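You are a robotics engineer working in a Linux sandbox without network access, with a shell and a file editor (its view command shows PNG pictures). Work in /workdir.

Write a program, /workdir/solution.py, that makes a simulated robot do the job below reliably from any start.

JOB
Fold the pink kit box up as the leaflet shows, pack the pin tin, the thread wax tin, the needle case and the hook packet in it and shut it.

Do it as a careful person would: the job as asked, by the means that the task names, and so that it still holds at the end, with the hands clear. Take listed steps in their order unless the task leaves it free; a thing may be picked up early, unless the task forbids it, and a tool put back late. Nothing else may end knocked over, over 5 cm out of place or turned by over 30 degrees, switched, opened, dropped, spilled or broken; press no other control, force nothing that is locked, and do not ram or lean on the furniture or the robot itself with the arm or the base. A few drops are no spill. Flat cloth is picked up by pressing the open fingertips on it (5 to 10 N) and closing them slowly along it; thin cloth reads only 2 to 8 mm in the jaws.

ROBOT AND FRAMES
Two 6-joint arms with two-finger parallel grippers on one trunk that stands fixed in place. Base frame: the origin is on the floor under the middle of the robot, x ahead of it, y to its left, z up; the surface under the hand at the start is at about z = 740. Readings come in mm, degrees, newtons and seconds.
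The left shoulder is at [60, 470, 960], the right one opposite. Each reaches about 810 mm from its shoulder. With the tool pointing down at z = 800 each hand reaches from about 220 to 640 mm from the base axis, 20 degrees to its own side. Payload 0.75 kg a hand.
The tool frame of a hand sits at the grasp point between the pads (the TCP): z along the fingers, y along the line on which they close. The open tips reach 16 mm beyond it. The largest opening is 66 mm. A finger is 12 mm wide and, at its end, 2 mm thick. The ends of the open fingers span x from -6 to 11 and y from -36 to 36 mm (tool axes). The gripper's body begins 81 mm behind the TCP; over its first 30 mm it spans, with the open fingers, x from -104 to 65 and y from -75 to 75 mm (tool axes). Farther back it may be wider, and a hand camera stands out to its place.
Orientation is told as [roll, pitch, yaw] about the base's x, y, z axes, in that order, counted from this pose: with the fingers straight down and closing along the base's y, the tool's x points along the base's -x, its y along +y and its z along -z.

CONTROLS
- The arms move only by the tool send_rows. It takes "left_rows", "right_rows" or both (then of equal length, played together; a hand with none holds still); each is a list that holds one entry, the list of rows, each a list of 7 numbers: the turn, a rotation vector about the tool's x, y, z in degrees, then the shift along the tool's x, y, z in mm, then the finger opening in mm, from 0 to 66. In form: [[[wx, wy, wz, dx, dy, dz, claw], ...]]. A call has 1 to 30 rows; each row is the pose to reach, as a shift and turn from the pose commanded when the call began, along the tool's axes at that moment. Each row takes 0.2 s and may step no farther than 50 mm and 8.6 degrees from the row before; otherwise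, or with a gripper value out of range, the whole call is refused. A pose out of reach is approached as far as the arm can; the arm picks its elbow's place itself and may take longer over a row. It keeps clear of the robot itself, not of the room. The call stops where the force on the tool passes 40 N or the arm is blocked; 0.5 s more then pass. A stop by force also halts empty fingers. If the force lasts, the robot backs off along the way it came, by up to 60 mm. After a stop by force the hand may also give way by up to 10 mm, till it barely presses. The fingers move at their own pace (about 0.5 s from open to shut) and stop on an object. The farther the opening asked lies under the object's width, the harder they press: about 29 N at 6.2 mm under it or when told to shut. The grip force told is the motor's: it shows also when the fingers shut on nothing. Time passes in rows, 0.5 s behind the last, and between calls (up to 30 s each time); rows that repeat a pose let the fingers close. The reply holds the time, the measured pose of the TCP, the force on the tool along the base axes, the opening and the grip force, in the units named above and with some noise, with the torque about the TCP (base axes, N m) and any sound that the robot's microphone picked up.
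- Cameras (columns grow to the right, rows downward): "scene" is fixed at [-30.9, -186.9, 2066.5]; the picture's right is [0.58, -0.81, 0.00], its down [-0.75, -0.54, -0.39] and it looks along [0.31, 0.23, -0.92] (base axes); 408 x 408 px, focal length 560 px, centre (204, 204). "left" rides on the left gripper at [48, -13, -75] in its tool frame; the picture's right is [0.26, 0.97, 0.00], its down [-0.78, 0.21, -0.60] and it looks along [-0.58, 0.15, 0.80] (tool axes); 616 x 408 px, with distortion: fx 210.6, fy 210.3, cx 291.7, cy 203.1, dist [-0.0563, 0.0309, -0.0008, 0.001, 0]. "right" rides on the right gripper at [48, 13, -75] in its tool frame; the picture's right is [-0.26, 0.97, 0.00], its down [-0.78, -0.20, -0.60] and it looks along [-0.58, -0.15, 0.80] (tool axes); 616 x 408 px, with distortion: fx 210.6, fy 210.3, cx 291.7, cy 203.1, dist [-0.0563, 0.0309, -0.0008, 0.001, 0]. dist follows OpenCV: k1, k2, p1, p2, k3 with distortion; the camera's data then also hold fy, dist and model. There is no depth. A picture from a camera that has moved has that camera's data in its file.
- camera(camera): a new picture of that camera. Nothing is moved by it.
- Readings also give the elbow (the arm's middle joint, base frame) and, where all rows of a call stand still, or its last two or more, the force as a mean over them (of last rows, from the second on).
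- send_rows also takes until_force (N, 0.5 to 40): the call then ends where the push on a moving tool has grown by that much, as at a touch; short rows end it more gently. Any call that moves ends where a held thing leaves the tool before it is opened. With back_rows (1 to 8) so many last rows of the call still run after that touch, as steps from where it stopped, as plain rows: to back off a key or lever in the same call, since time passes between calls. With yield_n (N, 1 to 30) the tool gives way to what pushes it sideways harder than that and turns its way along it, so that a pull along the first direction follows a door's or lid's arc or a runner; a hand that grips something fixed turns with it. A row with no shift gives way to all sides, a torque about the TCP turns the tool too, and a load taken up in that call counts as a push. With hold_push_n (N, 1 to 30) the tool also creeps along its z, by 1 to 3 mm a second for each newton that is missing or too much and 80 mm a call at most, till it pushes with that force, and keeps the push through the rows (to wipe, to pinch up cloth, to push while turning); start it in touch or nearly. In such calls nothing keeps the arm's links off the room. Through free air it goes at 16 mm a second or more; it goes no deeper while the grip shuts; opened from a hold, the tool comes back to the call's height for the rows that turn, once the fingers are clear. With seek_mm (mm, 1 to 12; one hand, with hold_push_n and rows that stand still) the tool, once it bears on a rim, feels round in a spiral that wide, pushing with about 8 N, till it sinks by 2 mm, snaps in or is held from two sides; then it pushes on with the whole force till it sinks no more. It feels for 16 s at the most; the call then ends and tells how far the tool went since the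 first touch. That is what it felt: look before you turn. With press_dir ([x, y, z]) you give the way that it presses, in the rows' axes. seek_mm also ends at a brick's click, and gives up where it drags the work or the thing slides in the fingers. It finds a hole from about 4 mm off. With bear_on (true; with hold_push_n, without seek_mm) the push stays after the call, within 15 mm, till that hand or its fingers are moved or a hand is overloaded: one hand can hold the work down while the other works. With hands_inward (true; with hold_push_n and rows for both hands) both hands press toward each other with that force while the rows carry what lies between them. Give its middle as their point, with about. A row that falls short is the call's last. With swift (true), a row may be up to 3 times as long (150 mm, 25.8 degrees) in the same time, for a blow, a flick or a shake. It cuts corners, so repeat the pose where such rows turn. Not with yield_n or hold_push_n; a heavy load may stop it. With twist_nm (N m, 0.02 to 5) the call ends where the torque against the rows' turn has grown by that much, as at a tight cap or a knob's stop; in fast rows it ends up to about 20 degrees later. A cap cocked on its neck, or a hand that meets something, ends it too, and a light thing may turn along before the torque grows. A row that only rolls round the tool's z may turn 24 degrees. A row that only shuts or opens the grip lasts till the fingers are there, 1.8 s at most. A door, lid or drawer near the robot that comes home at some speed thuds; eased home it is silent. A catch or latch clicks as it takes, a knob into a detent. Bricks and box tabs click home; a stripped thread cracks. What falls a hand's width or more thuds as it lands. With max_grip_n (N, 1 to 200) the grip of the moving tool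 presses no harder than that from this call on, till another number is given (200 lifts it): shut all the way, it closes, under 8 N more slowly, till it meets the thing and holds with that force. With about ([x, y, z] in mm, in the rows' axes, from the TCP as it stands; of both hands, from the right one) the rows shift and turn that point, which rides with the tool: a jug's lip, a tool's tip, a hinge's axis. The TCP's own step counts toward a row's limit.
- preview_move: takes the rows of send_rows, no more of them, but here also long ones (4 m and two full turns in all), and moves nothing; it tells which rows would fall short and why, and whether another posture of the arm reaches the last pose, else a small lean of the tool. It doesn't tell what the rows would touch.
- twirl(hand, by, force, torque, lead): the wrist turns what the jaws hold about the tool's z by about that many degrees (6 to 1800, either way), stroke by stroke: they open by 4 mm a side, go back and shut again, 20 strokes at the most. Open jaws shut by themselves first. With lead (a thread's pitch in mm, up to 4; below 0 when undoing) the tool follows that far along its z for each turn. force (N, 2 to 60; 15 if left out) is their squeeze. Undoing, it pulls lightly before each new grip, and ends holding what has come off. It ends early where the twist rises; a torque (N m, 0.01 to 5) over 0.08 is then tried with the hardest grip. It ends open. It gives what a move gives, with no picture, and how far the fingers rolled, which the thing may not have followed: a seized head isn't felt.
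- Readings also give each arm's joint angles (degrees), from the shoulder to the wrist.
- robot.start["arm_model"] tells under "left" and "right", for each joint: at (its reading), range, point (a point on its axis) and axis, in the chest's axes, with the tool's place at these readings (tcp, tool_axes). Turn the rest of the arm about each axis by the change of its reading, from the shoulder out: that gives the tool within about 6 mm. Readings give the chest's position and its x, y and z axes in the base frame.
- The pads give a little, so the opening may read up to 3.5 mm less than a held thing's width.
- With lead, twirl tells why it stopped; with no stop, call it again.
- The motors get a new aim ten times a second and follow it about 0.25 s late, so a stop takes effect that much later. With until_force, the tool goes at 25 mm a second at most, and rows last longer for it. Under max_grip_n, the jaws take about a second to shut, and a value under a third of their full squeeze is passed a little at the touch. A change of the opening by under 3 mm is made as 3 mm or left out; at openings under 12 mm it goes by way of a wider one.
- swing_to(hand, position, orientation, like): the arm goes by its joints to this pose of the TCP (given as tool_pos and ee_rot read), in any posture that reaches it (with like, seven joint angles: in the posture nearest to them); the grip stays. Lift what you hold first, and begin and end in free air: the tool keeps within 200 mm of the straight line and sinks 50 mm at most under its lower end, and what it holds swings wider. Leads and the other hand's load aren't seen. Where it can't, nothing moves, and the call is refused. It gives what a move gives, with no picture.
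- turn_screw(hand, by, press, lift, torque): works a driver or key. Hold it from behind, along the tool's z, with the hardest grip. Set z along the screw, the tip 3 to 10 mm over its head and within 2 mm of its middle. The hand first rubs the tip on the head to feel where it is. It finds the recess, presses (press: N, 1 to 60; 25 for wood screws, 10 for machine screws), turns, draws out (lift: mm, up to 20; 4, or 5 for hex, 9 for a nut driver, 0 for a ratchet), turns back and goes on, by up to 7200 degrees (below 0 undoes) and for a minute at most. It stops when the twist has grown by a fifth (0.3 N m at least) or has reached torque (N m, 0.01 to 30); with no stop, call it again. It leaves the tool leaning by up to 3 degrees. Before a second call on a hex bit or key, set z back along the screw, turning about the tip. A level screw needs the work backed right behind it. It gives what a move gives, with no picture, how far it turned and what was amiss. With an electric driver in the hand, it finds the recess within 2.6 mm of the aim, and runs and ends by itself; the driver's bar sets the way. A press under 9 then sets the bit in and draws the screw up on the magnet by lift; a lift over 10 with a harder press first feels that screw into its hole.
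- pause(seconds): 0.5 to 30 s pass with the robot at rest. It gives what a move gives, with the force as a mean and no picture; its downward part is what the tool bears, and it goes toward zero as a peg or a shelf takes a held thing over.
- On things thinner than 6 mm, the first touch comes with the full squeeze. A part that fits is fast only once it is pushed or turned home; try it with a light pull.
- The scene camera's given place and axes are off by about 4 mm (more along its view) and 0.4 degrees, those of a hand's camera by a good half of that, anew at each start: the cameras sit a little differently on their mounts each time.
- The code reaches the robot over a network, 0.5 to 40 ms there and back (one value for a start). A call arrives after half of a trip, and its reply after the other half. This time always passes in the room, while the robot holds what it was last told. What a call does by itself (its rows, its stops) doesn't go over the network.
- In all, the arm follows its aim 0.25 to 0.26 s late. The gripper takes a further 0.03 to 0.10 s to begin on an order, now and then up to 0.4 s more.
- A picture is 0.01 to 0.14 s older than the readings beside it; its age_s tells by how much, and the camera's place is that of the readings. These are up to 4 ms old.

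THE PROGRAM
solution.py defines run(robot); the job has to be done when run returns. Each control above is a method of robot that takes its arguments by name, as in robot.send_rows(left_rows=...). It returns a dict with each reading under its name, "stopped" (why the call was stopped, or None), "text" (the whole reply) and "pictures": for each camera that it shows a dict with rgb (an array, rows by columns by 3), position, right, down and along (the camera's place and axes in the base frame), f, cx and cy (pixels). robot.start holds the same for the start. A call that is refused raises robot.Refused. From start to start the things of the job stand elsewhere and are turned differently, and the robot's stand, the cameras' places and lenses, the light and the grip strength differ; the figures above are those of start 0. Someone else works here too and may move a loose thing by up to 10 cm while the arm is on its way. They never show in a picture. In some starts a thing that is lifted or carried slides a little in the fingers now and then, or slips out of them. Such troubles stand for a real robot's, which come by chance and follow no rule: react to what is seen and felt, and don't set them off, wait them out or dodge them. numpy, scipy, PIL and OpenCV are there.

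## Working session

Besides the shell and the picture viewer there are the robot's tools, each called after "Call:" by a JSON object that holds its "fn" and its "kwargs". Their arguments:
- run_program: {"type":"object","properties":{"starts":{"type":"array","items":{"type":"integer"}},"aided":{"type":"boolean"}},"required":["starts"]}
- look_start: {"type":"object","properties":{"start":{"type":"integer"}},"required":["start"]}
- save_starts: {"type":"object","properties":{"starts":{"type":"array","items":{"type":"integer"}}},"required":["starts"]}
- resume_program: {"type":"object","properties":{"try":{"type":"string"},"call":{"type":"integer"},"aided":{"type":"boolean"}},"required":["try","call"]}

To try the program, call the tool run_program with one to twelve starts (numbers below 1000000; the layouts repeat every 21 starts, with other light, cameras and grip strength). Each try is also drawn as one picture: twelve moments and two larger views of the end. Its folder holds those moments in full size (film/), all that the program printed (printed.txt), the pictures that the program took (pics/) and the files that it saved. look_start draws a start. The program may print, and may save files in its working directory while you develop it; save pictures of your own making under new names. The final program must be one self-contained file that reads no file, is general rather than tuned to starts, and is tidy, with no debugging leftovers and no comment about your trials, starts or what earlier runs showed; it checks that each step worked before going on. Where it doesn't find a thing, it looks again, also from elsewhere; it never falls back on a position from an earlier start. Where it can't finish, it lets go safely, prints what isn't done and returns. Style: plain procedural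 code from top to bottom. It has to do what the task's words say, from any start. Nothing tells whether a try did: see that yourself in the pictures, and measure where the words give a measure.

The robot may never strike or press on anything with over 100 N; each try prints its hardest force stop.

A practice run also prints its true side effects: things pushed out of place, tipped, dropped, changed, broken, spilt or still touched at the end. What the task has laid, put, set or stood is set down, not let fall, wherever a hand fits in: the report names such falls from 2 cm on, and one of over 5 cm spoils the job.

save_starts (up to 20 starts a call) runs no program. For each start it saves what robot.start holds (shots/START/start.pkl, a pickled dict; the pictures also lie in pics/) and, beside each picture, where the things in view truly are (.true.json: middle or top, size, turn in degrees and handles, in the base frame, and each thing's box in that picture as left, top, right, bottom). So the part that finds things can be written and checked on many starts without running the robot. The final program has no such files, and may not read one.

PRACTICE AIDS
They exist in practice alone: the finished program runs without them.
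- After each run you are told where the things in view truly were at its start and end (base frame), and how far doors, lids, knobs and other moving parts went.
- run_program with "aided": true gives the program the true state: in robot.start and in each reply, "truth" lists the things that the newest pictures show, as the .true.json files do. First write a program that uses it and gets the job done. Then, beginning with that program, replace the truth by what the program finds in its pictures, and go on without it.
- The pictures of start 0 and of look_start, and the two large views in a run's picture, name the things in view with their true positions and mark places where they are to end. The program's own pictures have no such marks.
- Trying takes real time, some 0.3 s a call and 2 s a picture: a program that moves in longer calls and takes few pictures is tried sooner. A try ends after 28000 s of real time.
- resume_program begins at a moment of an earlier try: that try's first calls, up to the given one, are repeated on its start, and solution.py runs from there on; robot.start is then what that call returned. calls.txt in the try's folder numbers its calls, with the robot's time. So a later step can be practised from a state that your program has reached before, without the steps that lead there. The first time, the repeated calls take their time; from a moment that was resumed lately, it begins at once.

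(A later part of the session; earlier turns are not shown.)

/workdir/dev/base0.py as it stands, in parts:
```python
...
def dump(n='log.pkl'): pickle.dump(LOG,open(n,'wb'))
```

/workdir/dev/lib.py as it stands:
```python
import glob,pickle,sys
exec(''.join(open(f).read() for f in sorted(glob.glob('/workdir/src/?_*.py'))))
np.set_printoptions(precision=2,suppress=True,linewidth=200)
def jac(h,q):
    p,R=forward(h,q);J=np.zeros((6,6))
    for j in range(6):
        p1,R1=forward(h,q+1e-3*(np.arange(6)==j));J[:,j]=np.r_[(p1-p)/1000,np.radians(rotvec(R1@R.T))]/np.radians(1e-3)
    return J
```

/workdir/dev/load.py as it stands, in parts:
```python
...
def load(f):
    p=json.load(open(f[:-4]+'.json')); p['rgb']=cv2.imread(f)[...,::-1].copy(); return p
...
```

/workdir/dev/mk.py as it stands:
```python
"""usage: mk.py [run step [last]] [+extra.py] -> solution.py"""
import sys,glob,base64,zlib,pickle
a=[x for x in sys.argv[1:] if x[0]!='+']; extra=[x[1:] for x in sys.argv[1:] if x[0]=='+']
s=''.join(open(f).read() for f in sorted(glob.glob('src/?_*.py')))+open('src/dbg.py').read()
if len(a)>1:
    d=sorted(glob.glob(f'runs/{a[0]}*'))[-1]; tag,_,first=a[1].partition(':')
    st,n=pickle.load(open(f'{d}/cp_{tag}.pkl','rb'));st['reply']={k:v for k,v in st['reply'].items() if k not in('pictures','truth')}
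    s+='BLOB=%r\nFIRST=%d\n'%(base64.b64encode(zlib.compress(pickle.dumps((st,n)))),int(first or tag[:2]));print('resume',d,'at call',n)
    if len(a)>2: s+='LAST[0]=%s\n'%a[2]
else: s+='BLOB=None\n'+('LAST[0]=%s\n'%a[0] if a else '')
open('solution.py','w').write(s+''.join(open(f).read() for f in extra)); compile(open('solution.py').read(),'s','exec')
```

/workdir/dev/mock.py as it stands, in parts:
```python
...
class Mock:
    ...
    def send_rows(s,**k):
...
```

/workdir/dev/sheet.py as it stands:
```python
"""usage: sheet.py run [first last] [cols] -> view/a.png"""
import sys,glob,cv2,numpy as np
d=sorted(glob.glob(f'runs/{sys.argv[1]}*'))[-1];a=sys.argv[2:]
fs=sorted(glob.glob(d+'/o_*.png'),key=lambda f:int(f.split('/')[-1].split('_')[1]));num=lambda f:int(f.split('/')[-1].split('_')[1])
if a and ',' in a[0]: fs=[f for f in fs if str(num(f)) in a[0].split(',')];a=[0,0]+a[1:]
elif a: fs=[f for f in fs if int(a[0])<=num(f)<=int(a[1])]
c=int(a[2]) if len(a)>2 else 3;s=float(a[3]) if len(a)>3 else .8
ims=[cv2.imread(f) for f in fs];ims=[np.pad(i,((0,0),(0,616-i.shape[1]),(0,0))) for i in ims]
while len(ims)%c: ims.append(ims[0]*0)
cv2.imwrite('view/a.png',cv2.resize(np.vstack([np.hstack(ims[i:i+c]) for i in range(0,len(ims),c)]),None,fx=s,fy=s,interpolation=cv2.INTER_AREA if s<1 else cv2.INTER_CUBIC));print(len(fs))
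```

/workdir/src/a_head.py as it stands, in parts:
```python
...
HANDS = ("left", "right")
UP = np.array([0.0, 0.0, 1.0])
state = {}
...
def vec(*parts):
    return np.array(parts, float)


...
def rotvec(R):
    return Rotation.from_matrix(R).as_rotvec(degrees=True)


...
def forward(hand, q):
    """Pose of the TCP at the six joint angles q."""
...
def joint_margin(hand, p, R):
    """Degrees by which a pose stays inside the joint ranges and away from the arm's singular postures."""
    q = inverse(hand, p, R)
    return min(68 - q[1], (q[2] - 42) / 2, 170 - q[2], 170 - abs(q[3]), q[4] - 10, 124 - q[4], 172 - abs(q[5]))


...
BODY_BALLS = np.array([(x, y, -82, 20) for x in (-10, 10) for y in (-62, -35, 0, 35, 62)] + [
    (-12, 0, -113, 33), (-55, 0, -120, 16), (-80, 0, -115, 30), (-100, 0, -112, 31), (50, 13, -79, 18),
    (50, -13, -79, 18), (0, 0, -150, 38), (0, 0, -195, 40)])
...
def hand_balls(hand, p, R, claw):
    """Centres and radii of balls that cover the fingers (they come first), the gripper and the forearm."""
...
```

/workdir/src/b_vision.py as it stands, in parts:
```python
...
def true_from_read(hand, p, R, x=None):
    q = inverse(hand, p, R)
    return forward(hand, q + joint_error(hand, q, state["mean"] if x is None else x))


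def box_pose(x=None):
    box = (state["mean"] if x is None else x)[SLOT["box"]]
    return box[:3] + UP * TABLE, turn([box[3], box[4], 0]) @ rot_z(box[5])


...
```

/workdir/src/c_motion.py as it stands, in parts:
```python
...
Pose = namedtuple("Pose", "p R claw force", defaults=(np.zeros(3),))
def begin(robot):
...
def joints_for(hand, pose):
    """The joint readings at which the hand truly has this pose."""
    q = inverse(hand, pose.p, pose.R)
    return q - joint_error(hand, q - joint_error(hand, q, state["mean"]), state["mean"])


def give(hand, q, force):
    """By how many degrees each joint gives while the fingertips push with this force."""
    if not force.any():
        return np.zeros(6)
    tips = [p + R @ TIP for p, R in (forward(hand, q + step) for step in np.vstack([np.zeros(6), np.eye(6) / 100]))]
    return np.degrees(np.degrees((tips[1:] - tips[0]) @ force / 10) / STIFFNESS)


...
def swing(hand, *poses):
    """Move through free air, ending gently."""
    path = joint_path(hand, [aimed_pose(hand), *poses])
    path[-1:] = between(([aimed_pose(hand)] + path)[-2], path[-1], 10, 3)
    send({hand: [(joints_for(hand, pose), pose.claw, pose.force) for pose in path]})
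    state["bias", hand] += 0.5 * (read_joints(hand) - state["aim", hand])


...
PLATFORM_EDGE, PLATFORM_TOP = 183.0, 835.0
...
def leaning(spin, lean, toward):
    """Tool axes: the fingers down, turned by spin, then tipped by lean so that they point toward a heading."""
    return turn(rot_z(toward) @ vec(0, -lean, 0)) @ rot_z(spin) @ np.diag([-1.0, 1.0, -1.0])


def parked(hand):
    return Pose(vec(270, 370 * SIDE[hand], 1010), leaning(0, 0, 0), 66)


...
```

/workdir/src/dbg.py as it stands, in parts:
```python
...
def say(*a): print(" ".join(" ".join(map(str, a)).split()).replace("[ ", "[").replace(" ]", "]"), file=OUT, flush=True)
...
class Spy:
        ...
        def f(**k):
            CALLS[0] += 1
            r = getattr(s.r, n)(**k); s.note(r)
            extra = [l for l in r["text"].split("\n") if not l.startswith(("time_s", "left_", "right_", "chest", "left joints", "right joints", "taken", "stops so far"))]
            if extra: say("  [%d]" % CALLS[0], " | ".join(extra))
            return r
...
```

```bash
cd /workdir; for s in 3 8; do awk '/===== fold the back wall up 0/,/DONE fold the back/' runs/058_start$s/dbg.txt | cut -c1-170 | grep -v "^CP\| key " | sed 's/ssi[-+]=[0-9]* //g; s/fea[-+]=[0-9]* *//g'; done;  awk '/===== shut the lid 0/,0' runs/058_start3/dbg.txt | cut -c1-260 | sed 's/ssi[-+]=[0-9]* //g; s/front=[0-9]* *//g; s/rim=[0-9]* *//g; s/inner=[0-9]* *//g'
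```

```text
===== fold the back wall up 0
take hold of the box PLAN 25/25 r (('side', -1), ((-112, 25), array([1., 0.]), -1))
[298] look right 678/524+41 EST [384.1 -124. -19.8] TRUE (388,-128,2,-20)
[304] look right 674/494+40 EST [352.9 -103. -34.5] TRUE (357,-107,2,-35)
tip the tray PLAN 7/7 l (('side', -1), ((-112, -25), array([1., 0.]), 1))
[307] look left 501/342+35 EST [354.2 -105.4 -34.7] TRUE (357,-107,2,-35)
[310] tipped l tip[-101.3 93.8 54.7] err[-5. -14.7 -0.3] F19 w2.2 g24.0 (404,-33,61,-43,t56) back=56
[311] held l tip[-101.1 94.4 54.7] err[-4.8 -14.1 -0.1] F16 w2.2 g24.3 (404,-33,61,-43,t57) back=57
MISHAP the box is not where it was expected
===== fold the back wall up 1
find_box scene 409 474 [374.5 -64.9 -39.7] back=9 TRUE (381,-70,1,-36)
[319] look scene 422/471+62 EST [374.2 -66.4 -39.4] back=7 TRUE (381,-70,1,-36)
take hold of the box PLAN 25/25 l (('side', -1), ((-112, 0), array([1., 0.]), -1))
[321] look left 95/179+31 EST [375.5 -66.9 -38.9] back=5 TRUE (381,-70,1,-36) back=19
[327] look left 220/138+34 EST [358.1 -87.3 -34.5] back=5 TRUE (355,-103,1,-34) back=20
take hold of the box PLAN 25/25 l (('side', -1), ((-112, 25), array([1., 0.]), -1))
[329] look left 180/182+36 EST [358.7 -87.2 -34.1] back=5 TRUE (355,-103,1,-34) back=20
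[335] look left 192/184+31 EST [352.4 -100.2 -33.8] back=5 TRUE (350,-115,1,-34) back=20
tip the tray PLAN 11/11 l (('side', -1), ((-112, -25), array([1., 0.]), 1))
[337] look left 420/291+46 EST [352.6 -100.6 -34.1] back=2 TRUE (350,-115,1,-34) back=20
[340] tipped l tip[-92.7 103.5 55.4] err[3. -5. 0.3] F15 w2.0 g24.0 (405,-37,83,-37,t92) back=81
[341] held l tip[-92.5 104.2 55.2] err[3.3 -4.3 0.4] F12 w2.0 g23.8 (406,-36,83,-37,t92) back=81
[346] look scene 452/550+63 EST [349.7 -103.4 -35.9] back=1 TRUE (354,-105,1,-35)
===== fold the back wall up 2
find_box scene 467 559 [349.9 -104.1 -36.6] back=1 TRUE (354,-105,1,-35)
[348] look scene 459/553+62 EST [349.7 -103.8 -36.4] back=1 TRUE (354,-105,1,-35)
tip the tray PLAN 8/8 l (('side', -1), ((-112, -25), array([1., 0.]), 1))
[350] look left 317/139+47 EST [349.2 -103.1 -36.3] back=1 TRUE (354,-105,1,-35) back=35
[353] tipped l tip[-95.5 102.3 62.1] err[0.7 -6.2 7.4] F21 w2.0 g24.3 (402,-39,77,-38,t96) back=91
[354] held l tip[-95.2 102.8 61.8] err[1. -5.8 7.4] F17 w2.0 g24.2 (403,-39,77,-38,t96) back=91
[359] look scene 546/536+54 EST [351.2 -96.8 -37.4] back=39 TRUE (364,-88,48,-37,t40)
DONE fold the back wall up EST [351.2 -96.8 -37.4] front=89 rim=87 inner=87 back=39 bea-=82 bea+=81 TRUE (364,-88,48,-37,t40) front=90 rim
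===== fold the back wall up 0
take hold of the box PLAN 25/25 r (('side', -1), ((-112, 25), array([1., 0.]), -1))
[301] look right 727/519+60 EST [386.1 -125.7 -20.2] TRUE (386,-129,2,-20)
[307] look right 678/501+52 EST [350.4 -101.1 -34.8] TRUE (351,-105,2,-35)
tip the tray PLAN 9/9 l (('side', -1), ((-112, -25), array([1., 0.]), 1))
[310] look left 503/350+35 EST [350.9 -102.6 -34.8] TRUE (351,-105,2,-35)
[313] tipped l tip[-97.6 94.4 64.6] err[-1.2 -14.2 10.1] F24 w1.8 g29.0 (398,-35,68,-40,t68) back=68
[314] held l tip[-96.9 95.6 64.] err[-0.4 -13. 10.] F23 w1.8 g28.8 (399,-34,68,-40,t68) back=68
[319] look scene 159/294+81 EST [350.4 -100.7 -36.6] TRUE (372,-72,1,-37)
===== fold the back wall up 1
find_box scene 305 292 [373.3 -69.5 -37.9] back=1 TRUE (372,-72,1,-37)
[321] look scene 315/292+81 EST [372.6 -69.7 -38.1] back=2 TRUE (372,-72,1,-37)
take hold of the box PLAN 25/25 l (('side', -1), ((-112, 25), array([1., 0.]), -1))
[323] look left 159/160+41 EST [372. -68.7 -38.] back=2 TRUE (372,-72,1,-37) back=24
[329] look left 216/190+47 EST [345.2 -102.6 -34.1] back=2 TRUE (352,-103,1,-35) back=24
tip the tray PLAN 12/12 l (('side', -1), ((-112, -25), array([1., 0.]), 1))
[331] look left 510/344+40 EST [347.1 -100.4 -34.4] TRUE (352,-103,1,-35) back=24
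[334] tipped l tip[-94.9 100.2 62.4] err[1.2 -8.3 7.8] F20 w2.0 g28.9 (393,-37,74,-38,t92) back=91
[335] held l tip[-94.7 100.5 62.] err[1.4 -8.1 7.7] F18 w1.8 g29.1 (393,-37,75,-38,t93) back=91
[340] look scene 480/441+79 EST [351.2 -88.1 -35.7] back=39 TRUE (361,-78,46,-36,t38)
DONE fold the back wall up EST [351.2 -88.1 -35.7] front=88 rim=89 inner=90 back=39 bea-=82 bea+=81 TRUE (361,-78,46,-36,t38) front=89 rim
===== shut the lid 0
CP 18 call 505 t=990
swing the lid PLAN 16/23 r (1, 30, 90) hold (-30, -1)
[507] look left 438/317+43 EST [365.5 35. -120.3] back=39 lid=1 flap=71 bea-=82 wwi-=95 bea+=81 wwi+=98 TRUE (370,32,1,-120) back=38 lid=2 bea-=87 wwi-=96 bea+=85
[509] look left 427/348+36 EST [365.7 35.1 -120.5] back=39 lid=2 flap=71 bea-=82 wwi-=95 bea+=81 wwi+=98 TRUE (370,32,1,-120) back=38 bea-=87 wwi-=96 bea+=85
[510] landed l tip[-32.2 -67.6 50.5] err[-2.1 -2.3 -0.7] F13 w35.4 g0.0 (370,32,1,-120) back=38 bea-=87 wwi-=96 bea+=85
[515] to 148.0 r tip[69.8 -8.3 100.5] err[3.7 2.5 -4.1] F12 w0.0 g19.2 (370,32,2,-120) lid=59 flap=71 wwi-=96 bea+=90 wwi+=98
[519] to 172.0 r tip[63.5 -15.3 79.2] err[-2.1 11.5 13.9] F29 w0.0 g18.7 (372,28,1,-121) lid=72 flap=93 wwi-=96 bea+=90 wwi+=98
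[522] to 180 r tip[58.3 -17.5 78.] err[-6.9 10.6 27.] F36 w0.0 g18.6 (370,35,1,-122) back=86 lid=77 flap=85 wwi-=96 bea+=89 wwi+=98
[526] look left 430/615+28 EST [363.3 35.6 -122.6] back=90 lid=90 flap=88 bea-=82 wwi-=95 bea+=81 wwi+=98 TRUE (368,34,1,-122) back=90 lid=76 flap=72 wwi-=96 bea+=90 wwi+=98
DONE shut the lid EST [363.3 35.6 -122.6] back=90 lid=90 flap=88 fea-=90 bea-=82 wwi-=95 fea+=90 bea+=81 wwi+=98 TRUE (368,34,1,-122) back=90 lid=76 flap=72 wwi-=96 bea+=90 wwi+=98
```

```bash
cd /workdir; grep -h "DONE bend the wall\|DONE raise the front" runs/058_*/dbg.txt | sed 's/ssi[-+]=[0-9]* //g; s/[fb]ea[-+]=[0-9]* *//g' | cut -c1-200; python3 dev/sheet.py 058_start3 507 530 3 0.7
```

```text
DONE raise the front wall EST [383.6 -25.1 168.8] front=45 rim=12 inner=14 TRUE (378,-25,1,169) front=45 rim=7 inner=18 
DONE bend the wall top over EST [382.1 -23.1 168.] front=34 rim=29 inner=38 TRUE (377,-25,2,168) front=35 rim=7 inner=58 
DONE raise the front wall EST [384.4 -125.6 -19.2] front=41 rim=11 inner=17 TRUE (386,-127,1,-19) front=42 rim=1 inner=26 
DONE bend the wall top over EST [390.3 -119.6 -19.4] front=37 rim=27 inner=28 TRUE (394,-122,2,-19) front=36 rim=1 inner=59 
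DONE raise the front wall EST [383.9 -125.8 -19.2] front=41 rim=11 inner=18 TRUE (382,-125,1,-19) front=41 rim=1 inner=30 
DONE bend the wall top over EST [387.5 -124.5 -19.7] front=38 rim=27 inner=27 TRUE (388,-126,2,-19) front=38 rim=1 inner=56 
DONE raise the front wall EST [383.3 -10.6 167.6] front=47 rim=11 inner=12 TRUE (388,-13,1,168) front=48 rim=9 inner=11 
DONE raise the front wall EST [384.5 -124.1 -19.4] front=42 rim=11 inner=20 TRUE (384,-126,1,-19) front=44 rim=1 inner=27 
DONE bend the wall top over EST [386.2 -121.6 -20.1] front=36 rim=28 inner=27 TRUE (388,-125,2,-20) front=36 rim=1 inner=55 
7
```

View /workdir/view/a.png

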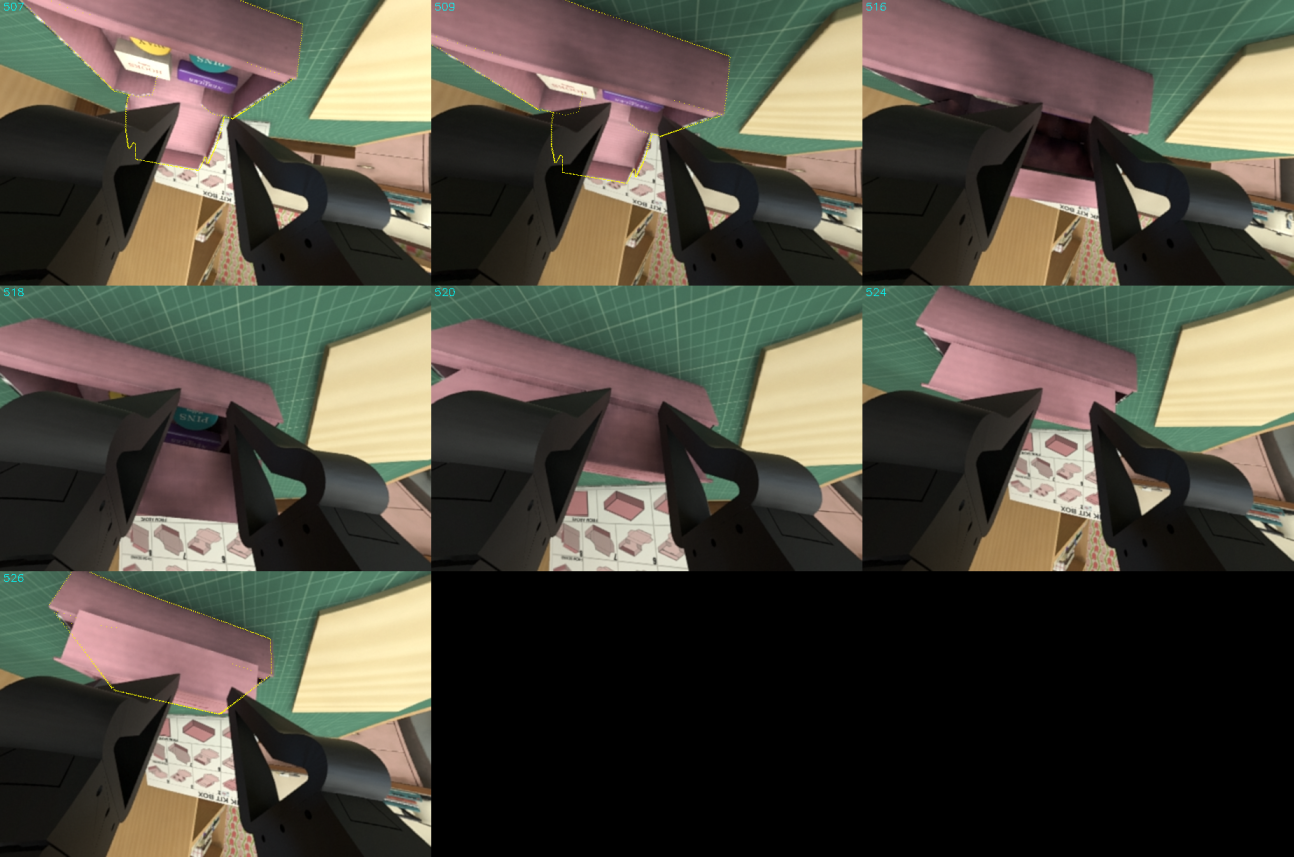

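```bash
cd /workdir; awk '/===== shut the lid 0/,0' runs/058_start8/dbg.txt | cut -c1-260 | sed 's/ssi[-+]=[0-9]* //g; s/front=[0-9]* *//g; s/rim=[0-9]* *//g; s/inner=[0-9]* *//g; s/[fb]ea[-+]=[0-9]* *//g'; python3 - <<'E'
import cv2,numpy as np,glob
def c(r,n): 
    i=cv2.imread(glob.glob(f'runs/{r}/o_{n}_*.png')[0]); return cv2.resize(i[60:260,170:470],None,fx=1.5,fy=1.5,interpolation=cv2.INTER_CUBIC)
fs=sorted(glob.glob('runs/058_start8/o_5[0-9][0-9]_*'));print(fs[-7:])
n8=[f.split('_')[2] for f in fs[-5:-2]]
cv2.imwrite('view/a.png',np.vstack([np.hstack([c('058_start3',n) for n in (516,518,520)]),np.hstack([c('058_start8',n) for n in n8])]))
E
```

```text
===== shut the lid 0
CP 18 call 504 t=980
swing the lid PLAN 14/21 r (1, 30, 180) hold (-30, -1)
[506] look left 467/268+112 EST [362.2 34.7 -120.4] back=38 flap=78 wwi-=97 wwi+=95 TRUE (364,32,1,-121) back=38 wwi-=97 
[508] look left 407/273+109 EST [362.4 35.2 -120.4] back=38 flap=78 wwi-=97 wwi+=95 TRUE (364,32,1,-121) back=38 wwi-=97 
[509] landed l tip[-34.1 -67.4 50.1] err[-3.3 -2.1 -0.9] F14 w33.2 g1.3 (364,32,1,-121) back=38 wwi-=97 
[514] to 148.0 r tip[66.9 -7.9 99.3] err[0.8 2.9 -3.6] F11 w0.0 g22.5 (364,32,2,-121,t1) lid=58 flap=78 wwi-=97 wwi+=94
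[518] to 172.0 r tip[67.7 -22. 58.1] err[1.5 4.7 -6.6] F6 w0.0 g22.7 (364,32,1,-121) lid=87 flap=93 wwi-=97 wwi+=94
[521] to 180 r tip[68.2 -25.4 46.4] err[2.1 2.9 -4.4] F10 w0.0 g22.7 (365,32,1,-121) back=90 lid=93 flap=88 wwi-=97 wwi+=94
[525] look left 345/423+73 EST [362.9 33.8 -121.] back=91 lid=90 flap=88 wwi-=97 wwi+=95 TRUE (365,32,1,-121) back=87 lid=92 flap=87 wwi-=97 wwi+=94
DONE shut the lid EST [362.9 33.8 -121.] back=91 lid=90 flap=88 wwi-=97 wwi+=95 TRUE (365,32,1,-121) back=87 lid=92 flap=87 wwi-=97 wwi+=94
['runs/058_start8/o_506_left.png', 'runs/058_start8/o_508_left.png', 'runs/058_start8/o_515_left.png', 'runs/058_start8/o_517_left.png', 'runs/058_start8/o_519_left.png', 'runs/058_start8/o_523_left.png', 'runs/058_start8/o_525_left.png']
```

View /workdir/view/a.png

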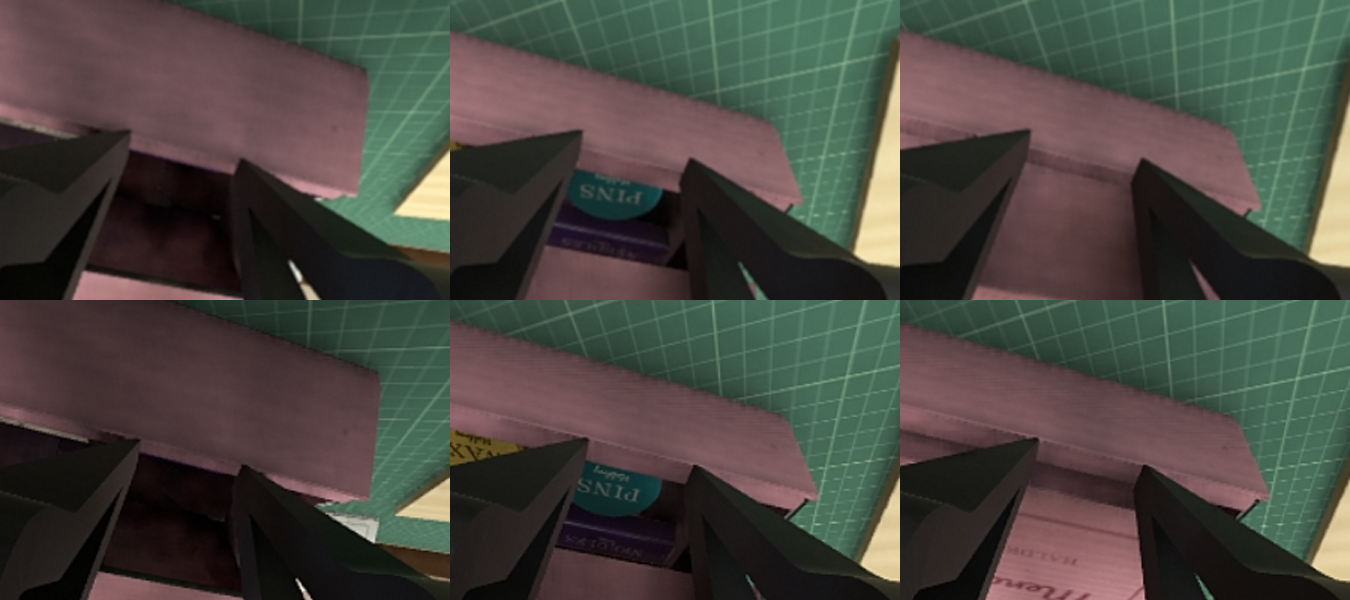

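```bash
cd /workdir; cat > dev/x_probe.py <<'E'

def run(robot):
    r = Spy(robot); begin(r)
    for hand in HANDS: swing(hand, parked(hand))
    def show(tag, h="right"): say(tag, state["reply"][h + "_tool_pos"], state["reply"][h + "_ee_rot"])
    show("parked")
    say(robot.preview_move(right_rows=[[[0, 0, 0, 0, 0, 10, 66]]]))
    for k in range(3):
        state["reply"] = robot.swing_to(hand="right", position=[270, -370, 1010], orientation=[0, 0, 0]); show("swing_to"); say(state["reply"]["text"])
        for j in range(2):
            state["reply"] = robot.send_rows(right_rows=[[[0, 0, 0, 0, 0, 0, 66]] * 3]); show(" still")
    rng = np.random.default_rng(0); out = []
    C = (vec(270, -370, 1010), leaning(0, 0, 0))
    t0 = time.time()
    for k in range(500):
        R = leaning(rng.uniform(-180, 180), rng.uniform(0, 55), rng.uniform(-80, 80))
        y, z = rng.uniform(-300, 200), rng.uniform(690, 860)
        xs = [x for x in np.arange(480, 150, -2.0)]
        gap = [room_platform(hand_balls("right", vec(x, y, z), R, 50)) for x in xs[::4]]
        i = next((i for i, g in enumerate(gap) if g < 45), None)
        if i is None or i == 0: continue
        x0 = xs[4 * i]; poses = [(vec(x0 + 20, y, z + 60), R)] + [(vec(x0 - 3 * j, y, z), R) for j in range(28)]
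        if min(joint_margin("right", *p) for p in poses) < 3: continue
        rows = [np.r_[rotvec(C[1].T @ Rr), (p - C[0]) @ C[1], 50].tolist() for p, Rr in poses]
        try: txt = robot.preview_move(right_rows=[rows])["text"]
        except Exception as e: txt = str(e)
        out.append((poses, txt))
    pickle.dump(out, open("probe.pkl", "wb")); say(len(out), time.time() - t0)
    for o in out[:4]: say(o[1])
def room_platform(balls):
    c, r = balls
    return (np.hypot(np.maximum(c[:, 0] - PLATFORM_EDGE, 0), np.maximum(c[:, 2] - PLATFORM_TOP, 0)) - r).min()
E
python3 dev/mk.py +dev/x_probe.py
```

```text
(no output)
```

Call:
{"fn": "run_program", "kwargs": {"starts": [1], "aided": true}}

```text
start 1: the program ran to its end; ended at 18 s after 274 calls; force stops 0; side effects: none; picture: runs/059_start1/film.png
truly, at the start (base frame, mm): pink kit box middle [359.0, -128.0, 741.0], turned 3.0 degrees; pin tin middle [521.0, 308.0, 757.0], turned -95.0 degrees; pink kit box inside top [359.0, -126.0, 743.0], turned 3.0 degrees; thread wax tin middle [514.0, 228.0, 757.0], turned -95.0 degrees; needle case middle [443.0, 274.0, 757.0], turned -91.0 degrees; hook packet middle [370.0, 281.0, 757.0], turned -100.0 degrees; pink kit box back wall middle [354.0, -32.0, 741.0], turned to -0.0 degrees (shut 90.0, open 0.0); pink kit box lid middle [349.0, 58.0, 741.0], turned to 0.0 degrees (shut 90.0, open 0.0); pink kit box left back ear middle [234.0, -39.0, 741.0], turned to 0.0 degrees (shut 90.0, open 0.0); pink kit box right back ear middle [474.0, -26.0, 741.0], turned to 0.0 degrees (shut 90.0, open 0.0); pink kit box left lid wing middle [239.0, 55.0, 741.0], turned to 0.0 degrees (shut 90.0, open 0.0); pink kit box left side middle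 [239.0, -134.0, 741.0], turned to 0.0 degrees (shut 90.0, open 0.0); pink kit box right lid wing middle [459.0, 67.0, 741.0], turned to 0.0 degrees (shut 90.0, open 0.0); pink kit box right side middle [480.0, -121.0, 741.0], turned to 0.0 degrees (shut 90.0, open 0.0); pink kit box lid flap middle [344.0, 144.0, 741.0], turned to 0.0 degrees (shut 90.0, open 0.0); pink kit box front wall middle [364.0, -223.0, 741.0], turned to -0.0 degrees (shut 90.0, open 0.0)
truly, at the end (base frame, mm): pink kit box middle [359.0, -128.0, 741.0], turned 3.0 degrees; pin tin middle [521.0, 308.0, 757.0], turned -95.0 degrees; pink kit box inside top [359.0, -126.0, 743.0], turned 3.0 degrees; thread wax tin middle [514.0, 228.0, 757.0], turned -95.0 degrees; needle case middle [443.0, 274.0, 757.0], turned -91.0 degrees; hook packet middle [370.0, 281.0, 757.0], turned -100.0 degrees; pink kit box left front ear middle [244.0, -232.0, 741.0], turned to -0.0 degrees (shut 90.0, open 0.0); pink kit box inner wall middle [367.0, -278.0, 741.0], turned to 0.0 degrees (shut 90.0, open 0.0); pink kit box wall top middle [366.0, -251.0, 741.0], turned to -0.0 degrees (shut 90.0, open 0.0); pink kit box front wall middle [364.0, -223.0, 741.0], turned to -0.0 degrees (shut 90.0, open 0.0); notions board middle [448.0, 274.0, 744.0], turned -95.0 degrees; pink kit box left side middle [239.0, -134.0, 741.0], turned to 0.0 degrees (shut 90.0, open 0.0); pink kit box lid flap middle [344.0, 144.0, 741.0], turned to 0.0 degrees (shut 90.0, open 0.0); pink kit box right front ear middle [485.0, -219.0, 741.0], turned to -0.0 degrees (shut 90.0, open 0.0); pink kit box left lid wing middle [239.0, 55.0, 741.0], turned to 0.0 degrees (shut 90.0, open 0.0); pink kit box right side middle [480.0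, -121.0, 741.0], turned to 0.0 degrees (shut 90.0, open 0.0)
truly, parts that move: pink kit box back wall turns from 90 (shut) to 0 (open) degrees: -0 at the start, -0 to -0 on the way, -0 at the end; pink kit box lid turns from 90 (shut) to 0 (open) degrees: 0 at the start, 0 to 0 on the way, 0 at the end; pink kit box left back ear turns from 90 (shut) to 0 (open) degrees: 0 at the start, 0 to 0 on the way, 0 at the end; pink kit box right back ear turns from 90 (shut) to 0 (open) degrees: 0 at the start, 0 to 0 on the way, 0 at the end; pink kit box left lid wing turns from 90 (shut) to 0 (open) degrees: 0 at the start, 0 to 0 on the way, 0 at the end; pink kit box left side turns from 90 (shut) to 0 (open) degrees: 0 at the start, 0 to 0 on the way, 0 at the end; pink kit box right lid wing turns from 90 (shut) to 0 (open) degrees: 0 at the start, 0 to 0 on the way, 0 at the end; pink kit box right side turns from 90 (shut) to 0 (open) degrees: 0 at the start, 0 to 0 on the way, 0 at the end
```

```bash
cd /workdir; cut -c1-900 runs/059*/dbg.txt
```

```text
parked [268.7, -368.9, 1010.9] [0.8, -0.1, 0.2]
{'stopped': None, 'text': 'every row is in reach', 'every row is in reach': '', 'truth': [{'name': 'pink kit box', 'centre': [359.0, -128.0, 741.0], 'size': [193.0, 143.0, 3.0], 'yaw': 3.0, 'tilt': 0, 'foot_top_z': [740.0, 743.0]}, {'name': 'pin tin', 'centre': [521.0, 308.0, 757.0], 'size': [50.0, 49.0, 18.0], 'yaw': -95.0, 'tilt': 0, 'foot_top_z': [748.0, 766.0]}, {'name': 'pink kit box inside', 'top': [359.0, -126.0, 743.0], 'size': [166.0, 106.0], 'yaw': 3.0}, {'name': 'thread wax tin', 'centre': [514.0, 228.0, 757.0], 'size': [44.0, 43.0, 18.0], 'yaw': -95.0, 'tilt': 0, 'foot_top_z': [748.0, 766.0]}, {'name': 'needle case', 'centre': [443.0, 274.0, 757.0],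 'size': [85.0, 28.0, 18.0], 'yaw': -91.0, 'tilt': 0, 'foot_top_z': [748.0, 766.0]}, {'name': 'hook packet', 'centre': [370.0, 281.0, 757.0], 'size': [65.0, 40.0, 18.0], 'yaw': -100.0, 'tilt': 0, 'foot_top_z': [748.0, 766.0]}, {'na
swing_to [269.2, -370.5, 1009.0] [0.2, 0.2, 0.2]
time_s: 6.4 left_tool_pos: [269.7, 370.0, 1010.6] left_ee_rot: [-0.1, -0.4, -0.2] left_contact_force: [6.6, -3.9, 2.0] left_moment: [0.03, 0.17, 0.03] left_gripper_width: 66.0 left_grip_force: 0.0 left_joint angles: [25.5, -23.5, 0.0, 122.8, 0.0, 80.4, 25.3] left_elbow: [0.9, 498.2, 1259.0] right_tool_pos: [269.2, -370.5, 1009.0] right_ee_rot: [0.2, 0.2, 0.2] right_contact_force: [-1.0, -1.7, 0.0] right_moment: [0.13, -0.15, 0.0] right_gripper_width: 66.0 right_grip_force: 0.1 right_joint angles: [25.2, -23.2, 0.0, 122.9, 0.3, 80.4, 24.9] right_elbow: [3.2, -496.9, 1259.0] chest position: [0.1, -0.1, 960.0] chest axes: [[1.0, 0.0, 0.0], [0.0, 1.0, 0.0], [0.0, 0.0, 1.0]]
still [269.2, -370.5, 1008.8] [0.2, 0.2, 0.2]
still [269.1, -370.6, 1008.8] [0.2, 0.2, 0.2]
swing_to [269.1, -370.6, 1008.7] [0.2, 0.3, 0.2]
time_s: 9.3 left_tool_pos: [269.4, 370.2, 1010.4] left_ee_rot: [-0.1, -0.3, -0.2] left_contact_force: [7.1, -4.1, 1.1] left_moment: [-0.01, 0.11, 0.02] left_gripper_width: 66.0 left_grip_force: 0.0 left_joint angles: [25.5, -23.5, 0.0, 122.8, 0.0, 80.4, 25.2] left_elbow: [0.9, 498.2, 1259.0] right_tool_pos: [269.1, -370.6, 1008.7] right_ee_rot: [0.2, 0.3, 0.2] right_contact_force: [-2.0, -2.2, -0.4] right_moment: [0.11, -0.11, -0.01] right_gripper_width: 66.0 right_grip_force: 0.1 right_joint angles: [25.2, -23.2, 0.0, 122.9, 0.3, 80.4, 24.9] right_elbow: [3.2, -496.9, 1259.0] chest position: [0.1, -0.1, 960.0] chest axes: [[1.0, 0.0, 0.0], [0.0, 1.0, 0.0], [0.0, 0.0, 1.0]]
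still [269.1, -370.6, 1008.7] [0.2, 0.3, 0.2]
still [269.0, -370.6, 1008.6] [0.1, 0.3, 0.2]
swing_to [269.0, -370.6, 1008.6] [0.1, 0.3, 0.2]
time_s: 12.3 left_tool_pos: [269.3, 370.1, 1010.4] left_ee_rot: [-0.1, -0.4, -0.2] left_contact_force: [6.3, -3.0, 0.8] left_moment: [0.01, 0.07, -0.02] left_gripper_width: 66.0 left_grip_force: 0.0 left_joint angles: [25.5, -23.6, 0.0, 122.9, 0.0, 80.3, 25.2] left_elbow: [0.9, 498.2, 1259.0] right_tool_pos: [269.0, -370.6, 1008.6] right_ee_rot: [0.1, 0.3, 0.2] right_contact_force: [-2.6, -1.4, -0.3] right_moment: [0.1, -0.09, 0.01] right_gripper_width: 66.0 right_grip_force: 0.0 right_joint angles: [25.2, -23.1, 0.0, 122.9, 0.3, 80.5, 24.9] right_elbow: [3.2, -496.9, 1259.0] chest position: [0.1, -0.1, 960.0] chest axes: [[1.0, 0.0, 0.0], [0.0, 1.0, 0.0], [0.0, 0.0, 1.0]]
still [269.0, -370.6, 1008.5] [0.1, 0.3, 0.2]
still [269.0, -370.6, 1008.5] [0.1, 0.3, 0.2]
262 37.31098556518555
right hand would fall short: row 22, 23, 24, 25, 26, 27, 28, 29 (row 22: the arm would meet the robot's body; short by 4.0 mm and 0.0 degrees; no clear posture reaches the last pose from here)
right hand would fall short: row 28, 29 (row 28: the arm would meet the robot's body; short by 6.0 mm and 0.0 degrees; no clear posture reaches the last pose from here; it does with the tool turned by [-12.0, 8.0, -3.0] degrees about the base axes)
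right hand would fall short: row 20, 21, 22, 23, 24, 25, 26, 27, 28, 29 (row 20: the arm would meet the robot's body; short by 4.0 mm and 0.0 degrees; no clear posture reaches the last pose from here)
right hand would fall short: row 1, 2, 3, 4, 5, 6, 7, 8, 9, 10, 11, 12, 13, 14, 15, 16, 17, 18, 19, 20, 21, 22, 23, 24, 25, 26, 27, 28, 29 (row 1: joint 6 at its end (1 is at the shoulder); short by 93.0 mm and 36.0 degrees; no clear posture reaches the last pose from here; it does with the tool turned by [4.0, 13.0, 6.0] degrees about the base axes)
```

```bash
cd /workdir; cat > /tmp/t.py <<'E'
exec(open('/workdir/dev/load.py').read())
np.set_printoptions(precision=0,suppress=True)
out=pickle.load(open('runs/059_start1/probe.pkl','rb'))
D=[]
for poses,txt in out:
    m=re.search(r'\(row (\d+): the arm would meet the robot.s body; short by ([\d.]+) mm and ([\d.]+)',txt)
    if 'every row' in txt: D.append((poses[-1][0],poses[-1][1],0)); continue
    if not m or int(m[1])<3: continue
    p,R=poses[int(m[1])-1]; D.append((p+vec(float(m[2]),0,0),R,1))
pickle.dump(D,open('/tmp/D.pkl','wb'))
by={}
for p,R,hit in D:
    c,r=hand_balls('right',p,R,50); g=np.hypot(np.maximum(c[:,0]-PLATFORM_EDGE,0),np.maximum(c[:,2]-PLATFORM_TOP,0))-r
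    i=g.argmin(); by.setdefault((int(i),hit),[]).append((g[i],c[i,1],c[i,2]))
for k in sorted(by):
    a=np.array(by[k]); print(k,BODY_BALLS[k[0]-16] if 16<=k[0]<16+len(BODY_BALLS) else '',len(a),np.percentile(a[:,0],[0,25,50,75,100]),'y',a[:,1].min().round(),a[:,1].max().round(),'z',a[:,2].min().round(),a[:,2].max().round())
E
python3 /tmp/t.py
```

```text
(0, 0)  3 [3. 3. 3. 3. 4.] y -266.0 6.0 z 843.0 844.0
(0, 1)  4 [0. 1. 1. 2. 2.] y -187.0 57.0 z 836.0 840.0
(1, 0)  1 [3. 3. 3. 3. 3.] y -248.0 -248.0 z 839.0 839.0
(1, 1)  8 [-4. -2. -1.  0.  1.] y -291.0 2.0 z 833.0 844.0
(2, 0)  1 [21. 21. 21. 21. 21.] y -258.0 -258.0 z 858.0 858.0
(2, 1)  5 [-2. -1. -1. -0.  1.] y -273.0 64.0 z 834.0 847.0
(3, 1)  5 [-2. -0. -0. -0.  2.] y -282.0 -5.0 z 835.0 845.0
(4, 0)  8 [-3. -2.  1.  8. 11.] y -225.0 -40.0 z 814.0 860.0
(4, 1)  4 [-4. -3. -2. -1. -0.] y -297.0 -43.0 z 816.0 851.0
(5, 0)  1 [7. 7. 7. 7. 7.] y -254.0 -254.0 z 853.0 853.0
(5, 1)  6 [-1.  0.  1.  2.  3.] y -288.0 -21.0 z 835.0 852.0
(6, 0)  2 [0. 0. 0. 0. 0.] y -308.0 -190.0 z 852.0 852.0
(6, 1)  2 [1. 2. 2. 3. 3.] y -231.0 31.0 z 838.0 853.0
(8, 0)  3 [4. 4. 4. 6. 7.] y -183.0 -78.0 z 844.0 847.0
(8, 1)  1 [-2. -2. -2. -2. -2.] y -310.0 -310.0 z 837.0 837.0
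(9, 1)  2 [1. 1. 1. 1. 1.] y -258.0 -84.0 z 836.0 843.0
(10, 0)  1 [13. 13. 13. 13. 13.] y -249.0 -249.0 z 856.0 856.0
(10, 1)  5 [-1. -1.  0.  1.  1.] y -229.0 -19.0 z 830.0 845.0
(12, 0)  3 [-6. -6. -5. -3.  0.] y -220.0 -27.0 z 832.0 840.0
(12, 1)  6 [-9. -4. -0.  2.  2.] y -313.0 -56.0 z 825.0 845.0
(14, 1)  2 [1. 1. 2. 2. 2.] y -217.0 -208.0 z 840.0 840.0
(16, 1) [-10 -62 -82  20] 5 [-12. -11. -11. -10.  -2.] y -311.0 5.0 z 777.0 853.0
(20, 0) [-10  62 -82  20] 2 [-3. -0.  2.  5.  8.] y -269.0 -189.0 z 842.0 851.0
(20, 1) [-10  62 -82  20] 8 [-11. -10.  -9.  -7.   1.] y -246.0 17.0 z 753.0 856.0
(21, 1) [ 10 -62 -82  20] 23 [-13. -12. -10.  -9.   0.] y -211.0 59.0 z 770.0 855.0
(25, 0) [ 10  62 -82  20] 2 [-3.  0.  3.  6.  9.] y -150.0 -107.0 z 852.0 863.0
(25, 1) [ 10  62 -82  20] 19 [-16. -10.  -9.  -7.   0.] y -262.0 150.0 z 741.0 855.0
(29, 0) [-100    0 -112   31] 9 [-31.  -9.  -4.  10.  30.] y -273.0 23.0 z 711.0 896.0
(29, 1) [-100    0 -112   31] 27 [-21. -17. -14. -12.  -5.] y -366.0 121.0 z 771.0 855.0
(30, 0) [ 50  13 -79  18] 2 [3. 4. 4. 5. 6.] y -98.0 -46.0 z 856.0 859.0
(30, 1) [ 50  13 -79  18] 12 [-18. -10. -10.  -9.  -8.] y -301.0 54.0 z 753.0 845.0
(31, 0) [ 50 -13 -79  18] 1 [-4. -4. -4. -4. -4.] y 11.0 11.0 z 849.0 849.0
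(31, 1) [ 50 -13 -79  18] 11 [-18. -18. -16. -13.  -3.] y -284.0 65.0 z 741.0 849.0
(32, 1) [   0    0 -150   38] 6 [-6. -4. -3. -2.  1.] y -234.0 13.0 z 827.0 871.0
(33, 1) [   0    0 -195   40] 9 [-19. -15. -11.  -9.  -1.] y -199.0 -23.0 z 824.0 872.0
```

```bash
cd /workdir; cat > /tmp/t.py <<'E'
exec(open('/workdir/dev/load.py').read())
np.set_printoptions(precision=1,suppress=True)
def gap(h,p,R,w):
    c,r=hand_balls(h,p,R,w); g=np.hypot(np.maximum(c[:,0]-PLATFORM_EDGE,0),np.maximum(c[:,2]-PLATFORM_TOP,0))-r
    return g.min().round(),g.argmin()
for run,n in (('058_start5',265),('058_start2',282),('058_start3',None),('058_start8',None)):
    if n is None:
        L=open(f'runs/{run}/dbg.txt').read(); n=int(re.search(r'\[(\d+)\] landed',L)[1])-1
    pre,cam,pic,read,T,step=pickle.load(open(f'runs/{run}/v_{n}.pkl','rb'))
    state.update(pre); p,R=true_from_read(cam,*read); b,B=box_pose()
    for F in (0,16,23):
        q=joints_for(cam,Pose(p-12*UP,R,0)); q1=q+give(cam,q,B@vec(0,-3*(F>0),-F)); pc,Rc=forward(cam,q1)
        print(run,cam,F,q1,pc,gap(cam,pc,Rc,0),gap(cam,p-12*UP,R,0))
S=pickle.load(open('shots/1/start.pkl','rb')); print([j['range'] for j in S['arm_model']['left']['joints']] if 'joints' in S['arm_model']['left'] else S['arm_model']['left'])
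E
python3 /tmp/t.py | cut -c1-900
```

```text
058_start5 left 0 [ 69.2  54.4  58.9  -1.   29.2 148.9] [ 301.5 -161.3  809.4] (np.float64(26.0), np.int64(25)) (np.float64(24.0), np.int64(25))
058_start5 left 16 [ 69.7  57.3  59.9  -0.7  30.4 148.8] [ 289.  -147.1  766. ] (np.float64(9.0), np.int64(25)) (np.float64(24.0), np.int64(25))
058_start5 left 23 [ 69.7  58.6  60.4  -0.7  31.1 148.8] [ 285.8 -138.3  746.6] (np.float64(7.0), np.int64(25)) (np.float64(24.0), np.int64(25))
058_start2 right 0 [ 74.   48.4  65.  -26.5  53.5 152.8] [292.   78.4 816.6] (np.float64(14.0), np.int64(21)) (np.float64(17.0), np.int64(21))
058_start2 right 16 [ 74.5  50.9  65.8 -24.3  53.6 152.6] [278.5  69.8 784. ] (np.float64(-11.0), np.int64(21)) (np.float64(17.0), np.int64(21))
058_start2 right 23 [ 74.5  52.   66.2 -23.5  53.8 152.6] [274.8  63.5 769.5] (np.float64(-14.0), np.int64(21)) (np.float64(17.0), np.int64(21))
058_start3 left 0 [ 68.8  55.1  57.8  -1.4  27.7 146. ] [ 308.9 -166.3  811.8] (np.float64(31.0), np.int64(25)) (np.float64(28.0), np.int64(25))
058_start3 left 16 [ 69.4  58.   58.9  -1.   29.  145.8] [ 296.2 -152.1  767.1] (np.float64(16.0), np.int64(25)) (np.float64(28.0), np.int64(25))
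058_start3 left 23 [ 69.4  59.4  59.4  -1.   29.7 145.8] [ 292.9 -143.2  747.1] (np.float64(13.0), np.int64(25)) (np.float64(28.0), np.int64(25))
058_start8 left 0 [ 69.1  54.4  58.9  -1.4  27.9 146.7] [ 304.9 -163.4  811.3] (np.float64(28.0), np.int64(25)) (np.float64(26.0), np.int64(25))
058_start8 left 16 [ 69.6  57.4  60.   -1.1  29.2 146.6] [ 292.4 -149.2  767.3] (np.float64(12.0), np.int64(25)) (np.float64(26.0), np.int64(25))
058_start8 left 23 [ 69.6  58.7  60.5  -1.1  29.9 146.5] [ 289.1 -140.3  747.6] (np.float64(10.0), np.int64(25)) (np.float64(26.0), np.int64(25))
{'at': [37.93, -3.26, 0.0, 86.87, 0.12, 96.94, 37.8], 'range': [[-175.0, 175.0], [-104.0, 70.0], [0.0, 0.0], [2.0, 178.0], [-175.0, 175.0], [-105.0, 126.0], [-175.0, 175.0]], 'point': [[60.0, 470.0, -48.0], [60.0, 470.0, 0.0], [60.0, 470.0, 0.0], [93.4, 444.0, 302.9], [250.2, 321.8, 325.2], [328.6, 260.7, 336.3], [327.7, 261.1, 231.6]], 'axis': [[0.0, 0.0, -1.0], [0.6147, 0.7888, 0.0], [0.0, 0.0, 0.0], [0.6147, 0.7888, 0.0], [-0.7839, 0.6109, -0.1114], [0.6149, 0.7886, -0.0021], [0.0088, -0.0042, 1.0]], 'slides': [False, False, False, False, False, False, False], 'tcp': [326.9, 261.5, 136.6], 'tool_axes': [[-1.0, 0.0016, 0.008], [0.0016, 1.0, 0.0042], [-0.008, 0.0042, -1.0]]}
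```

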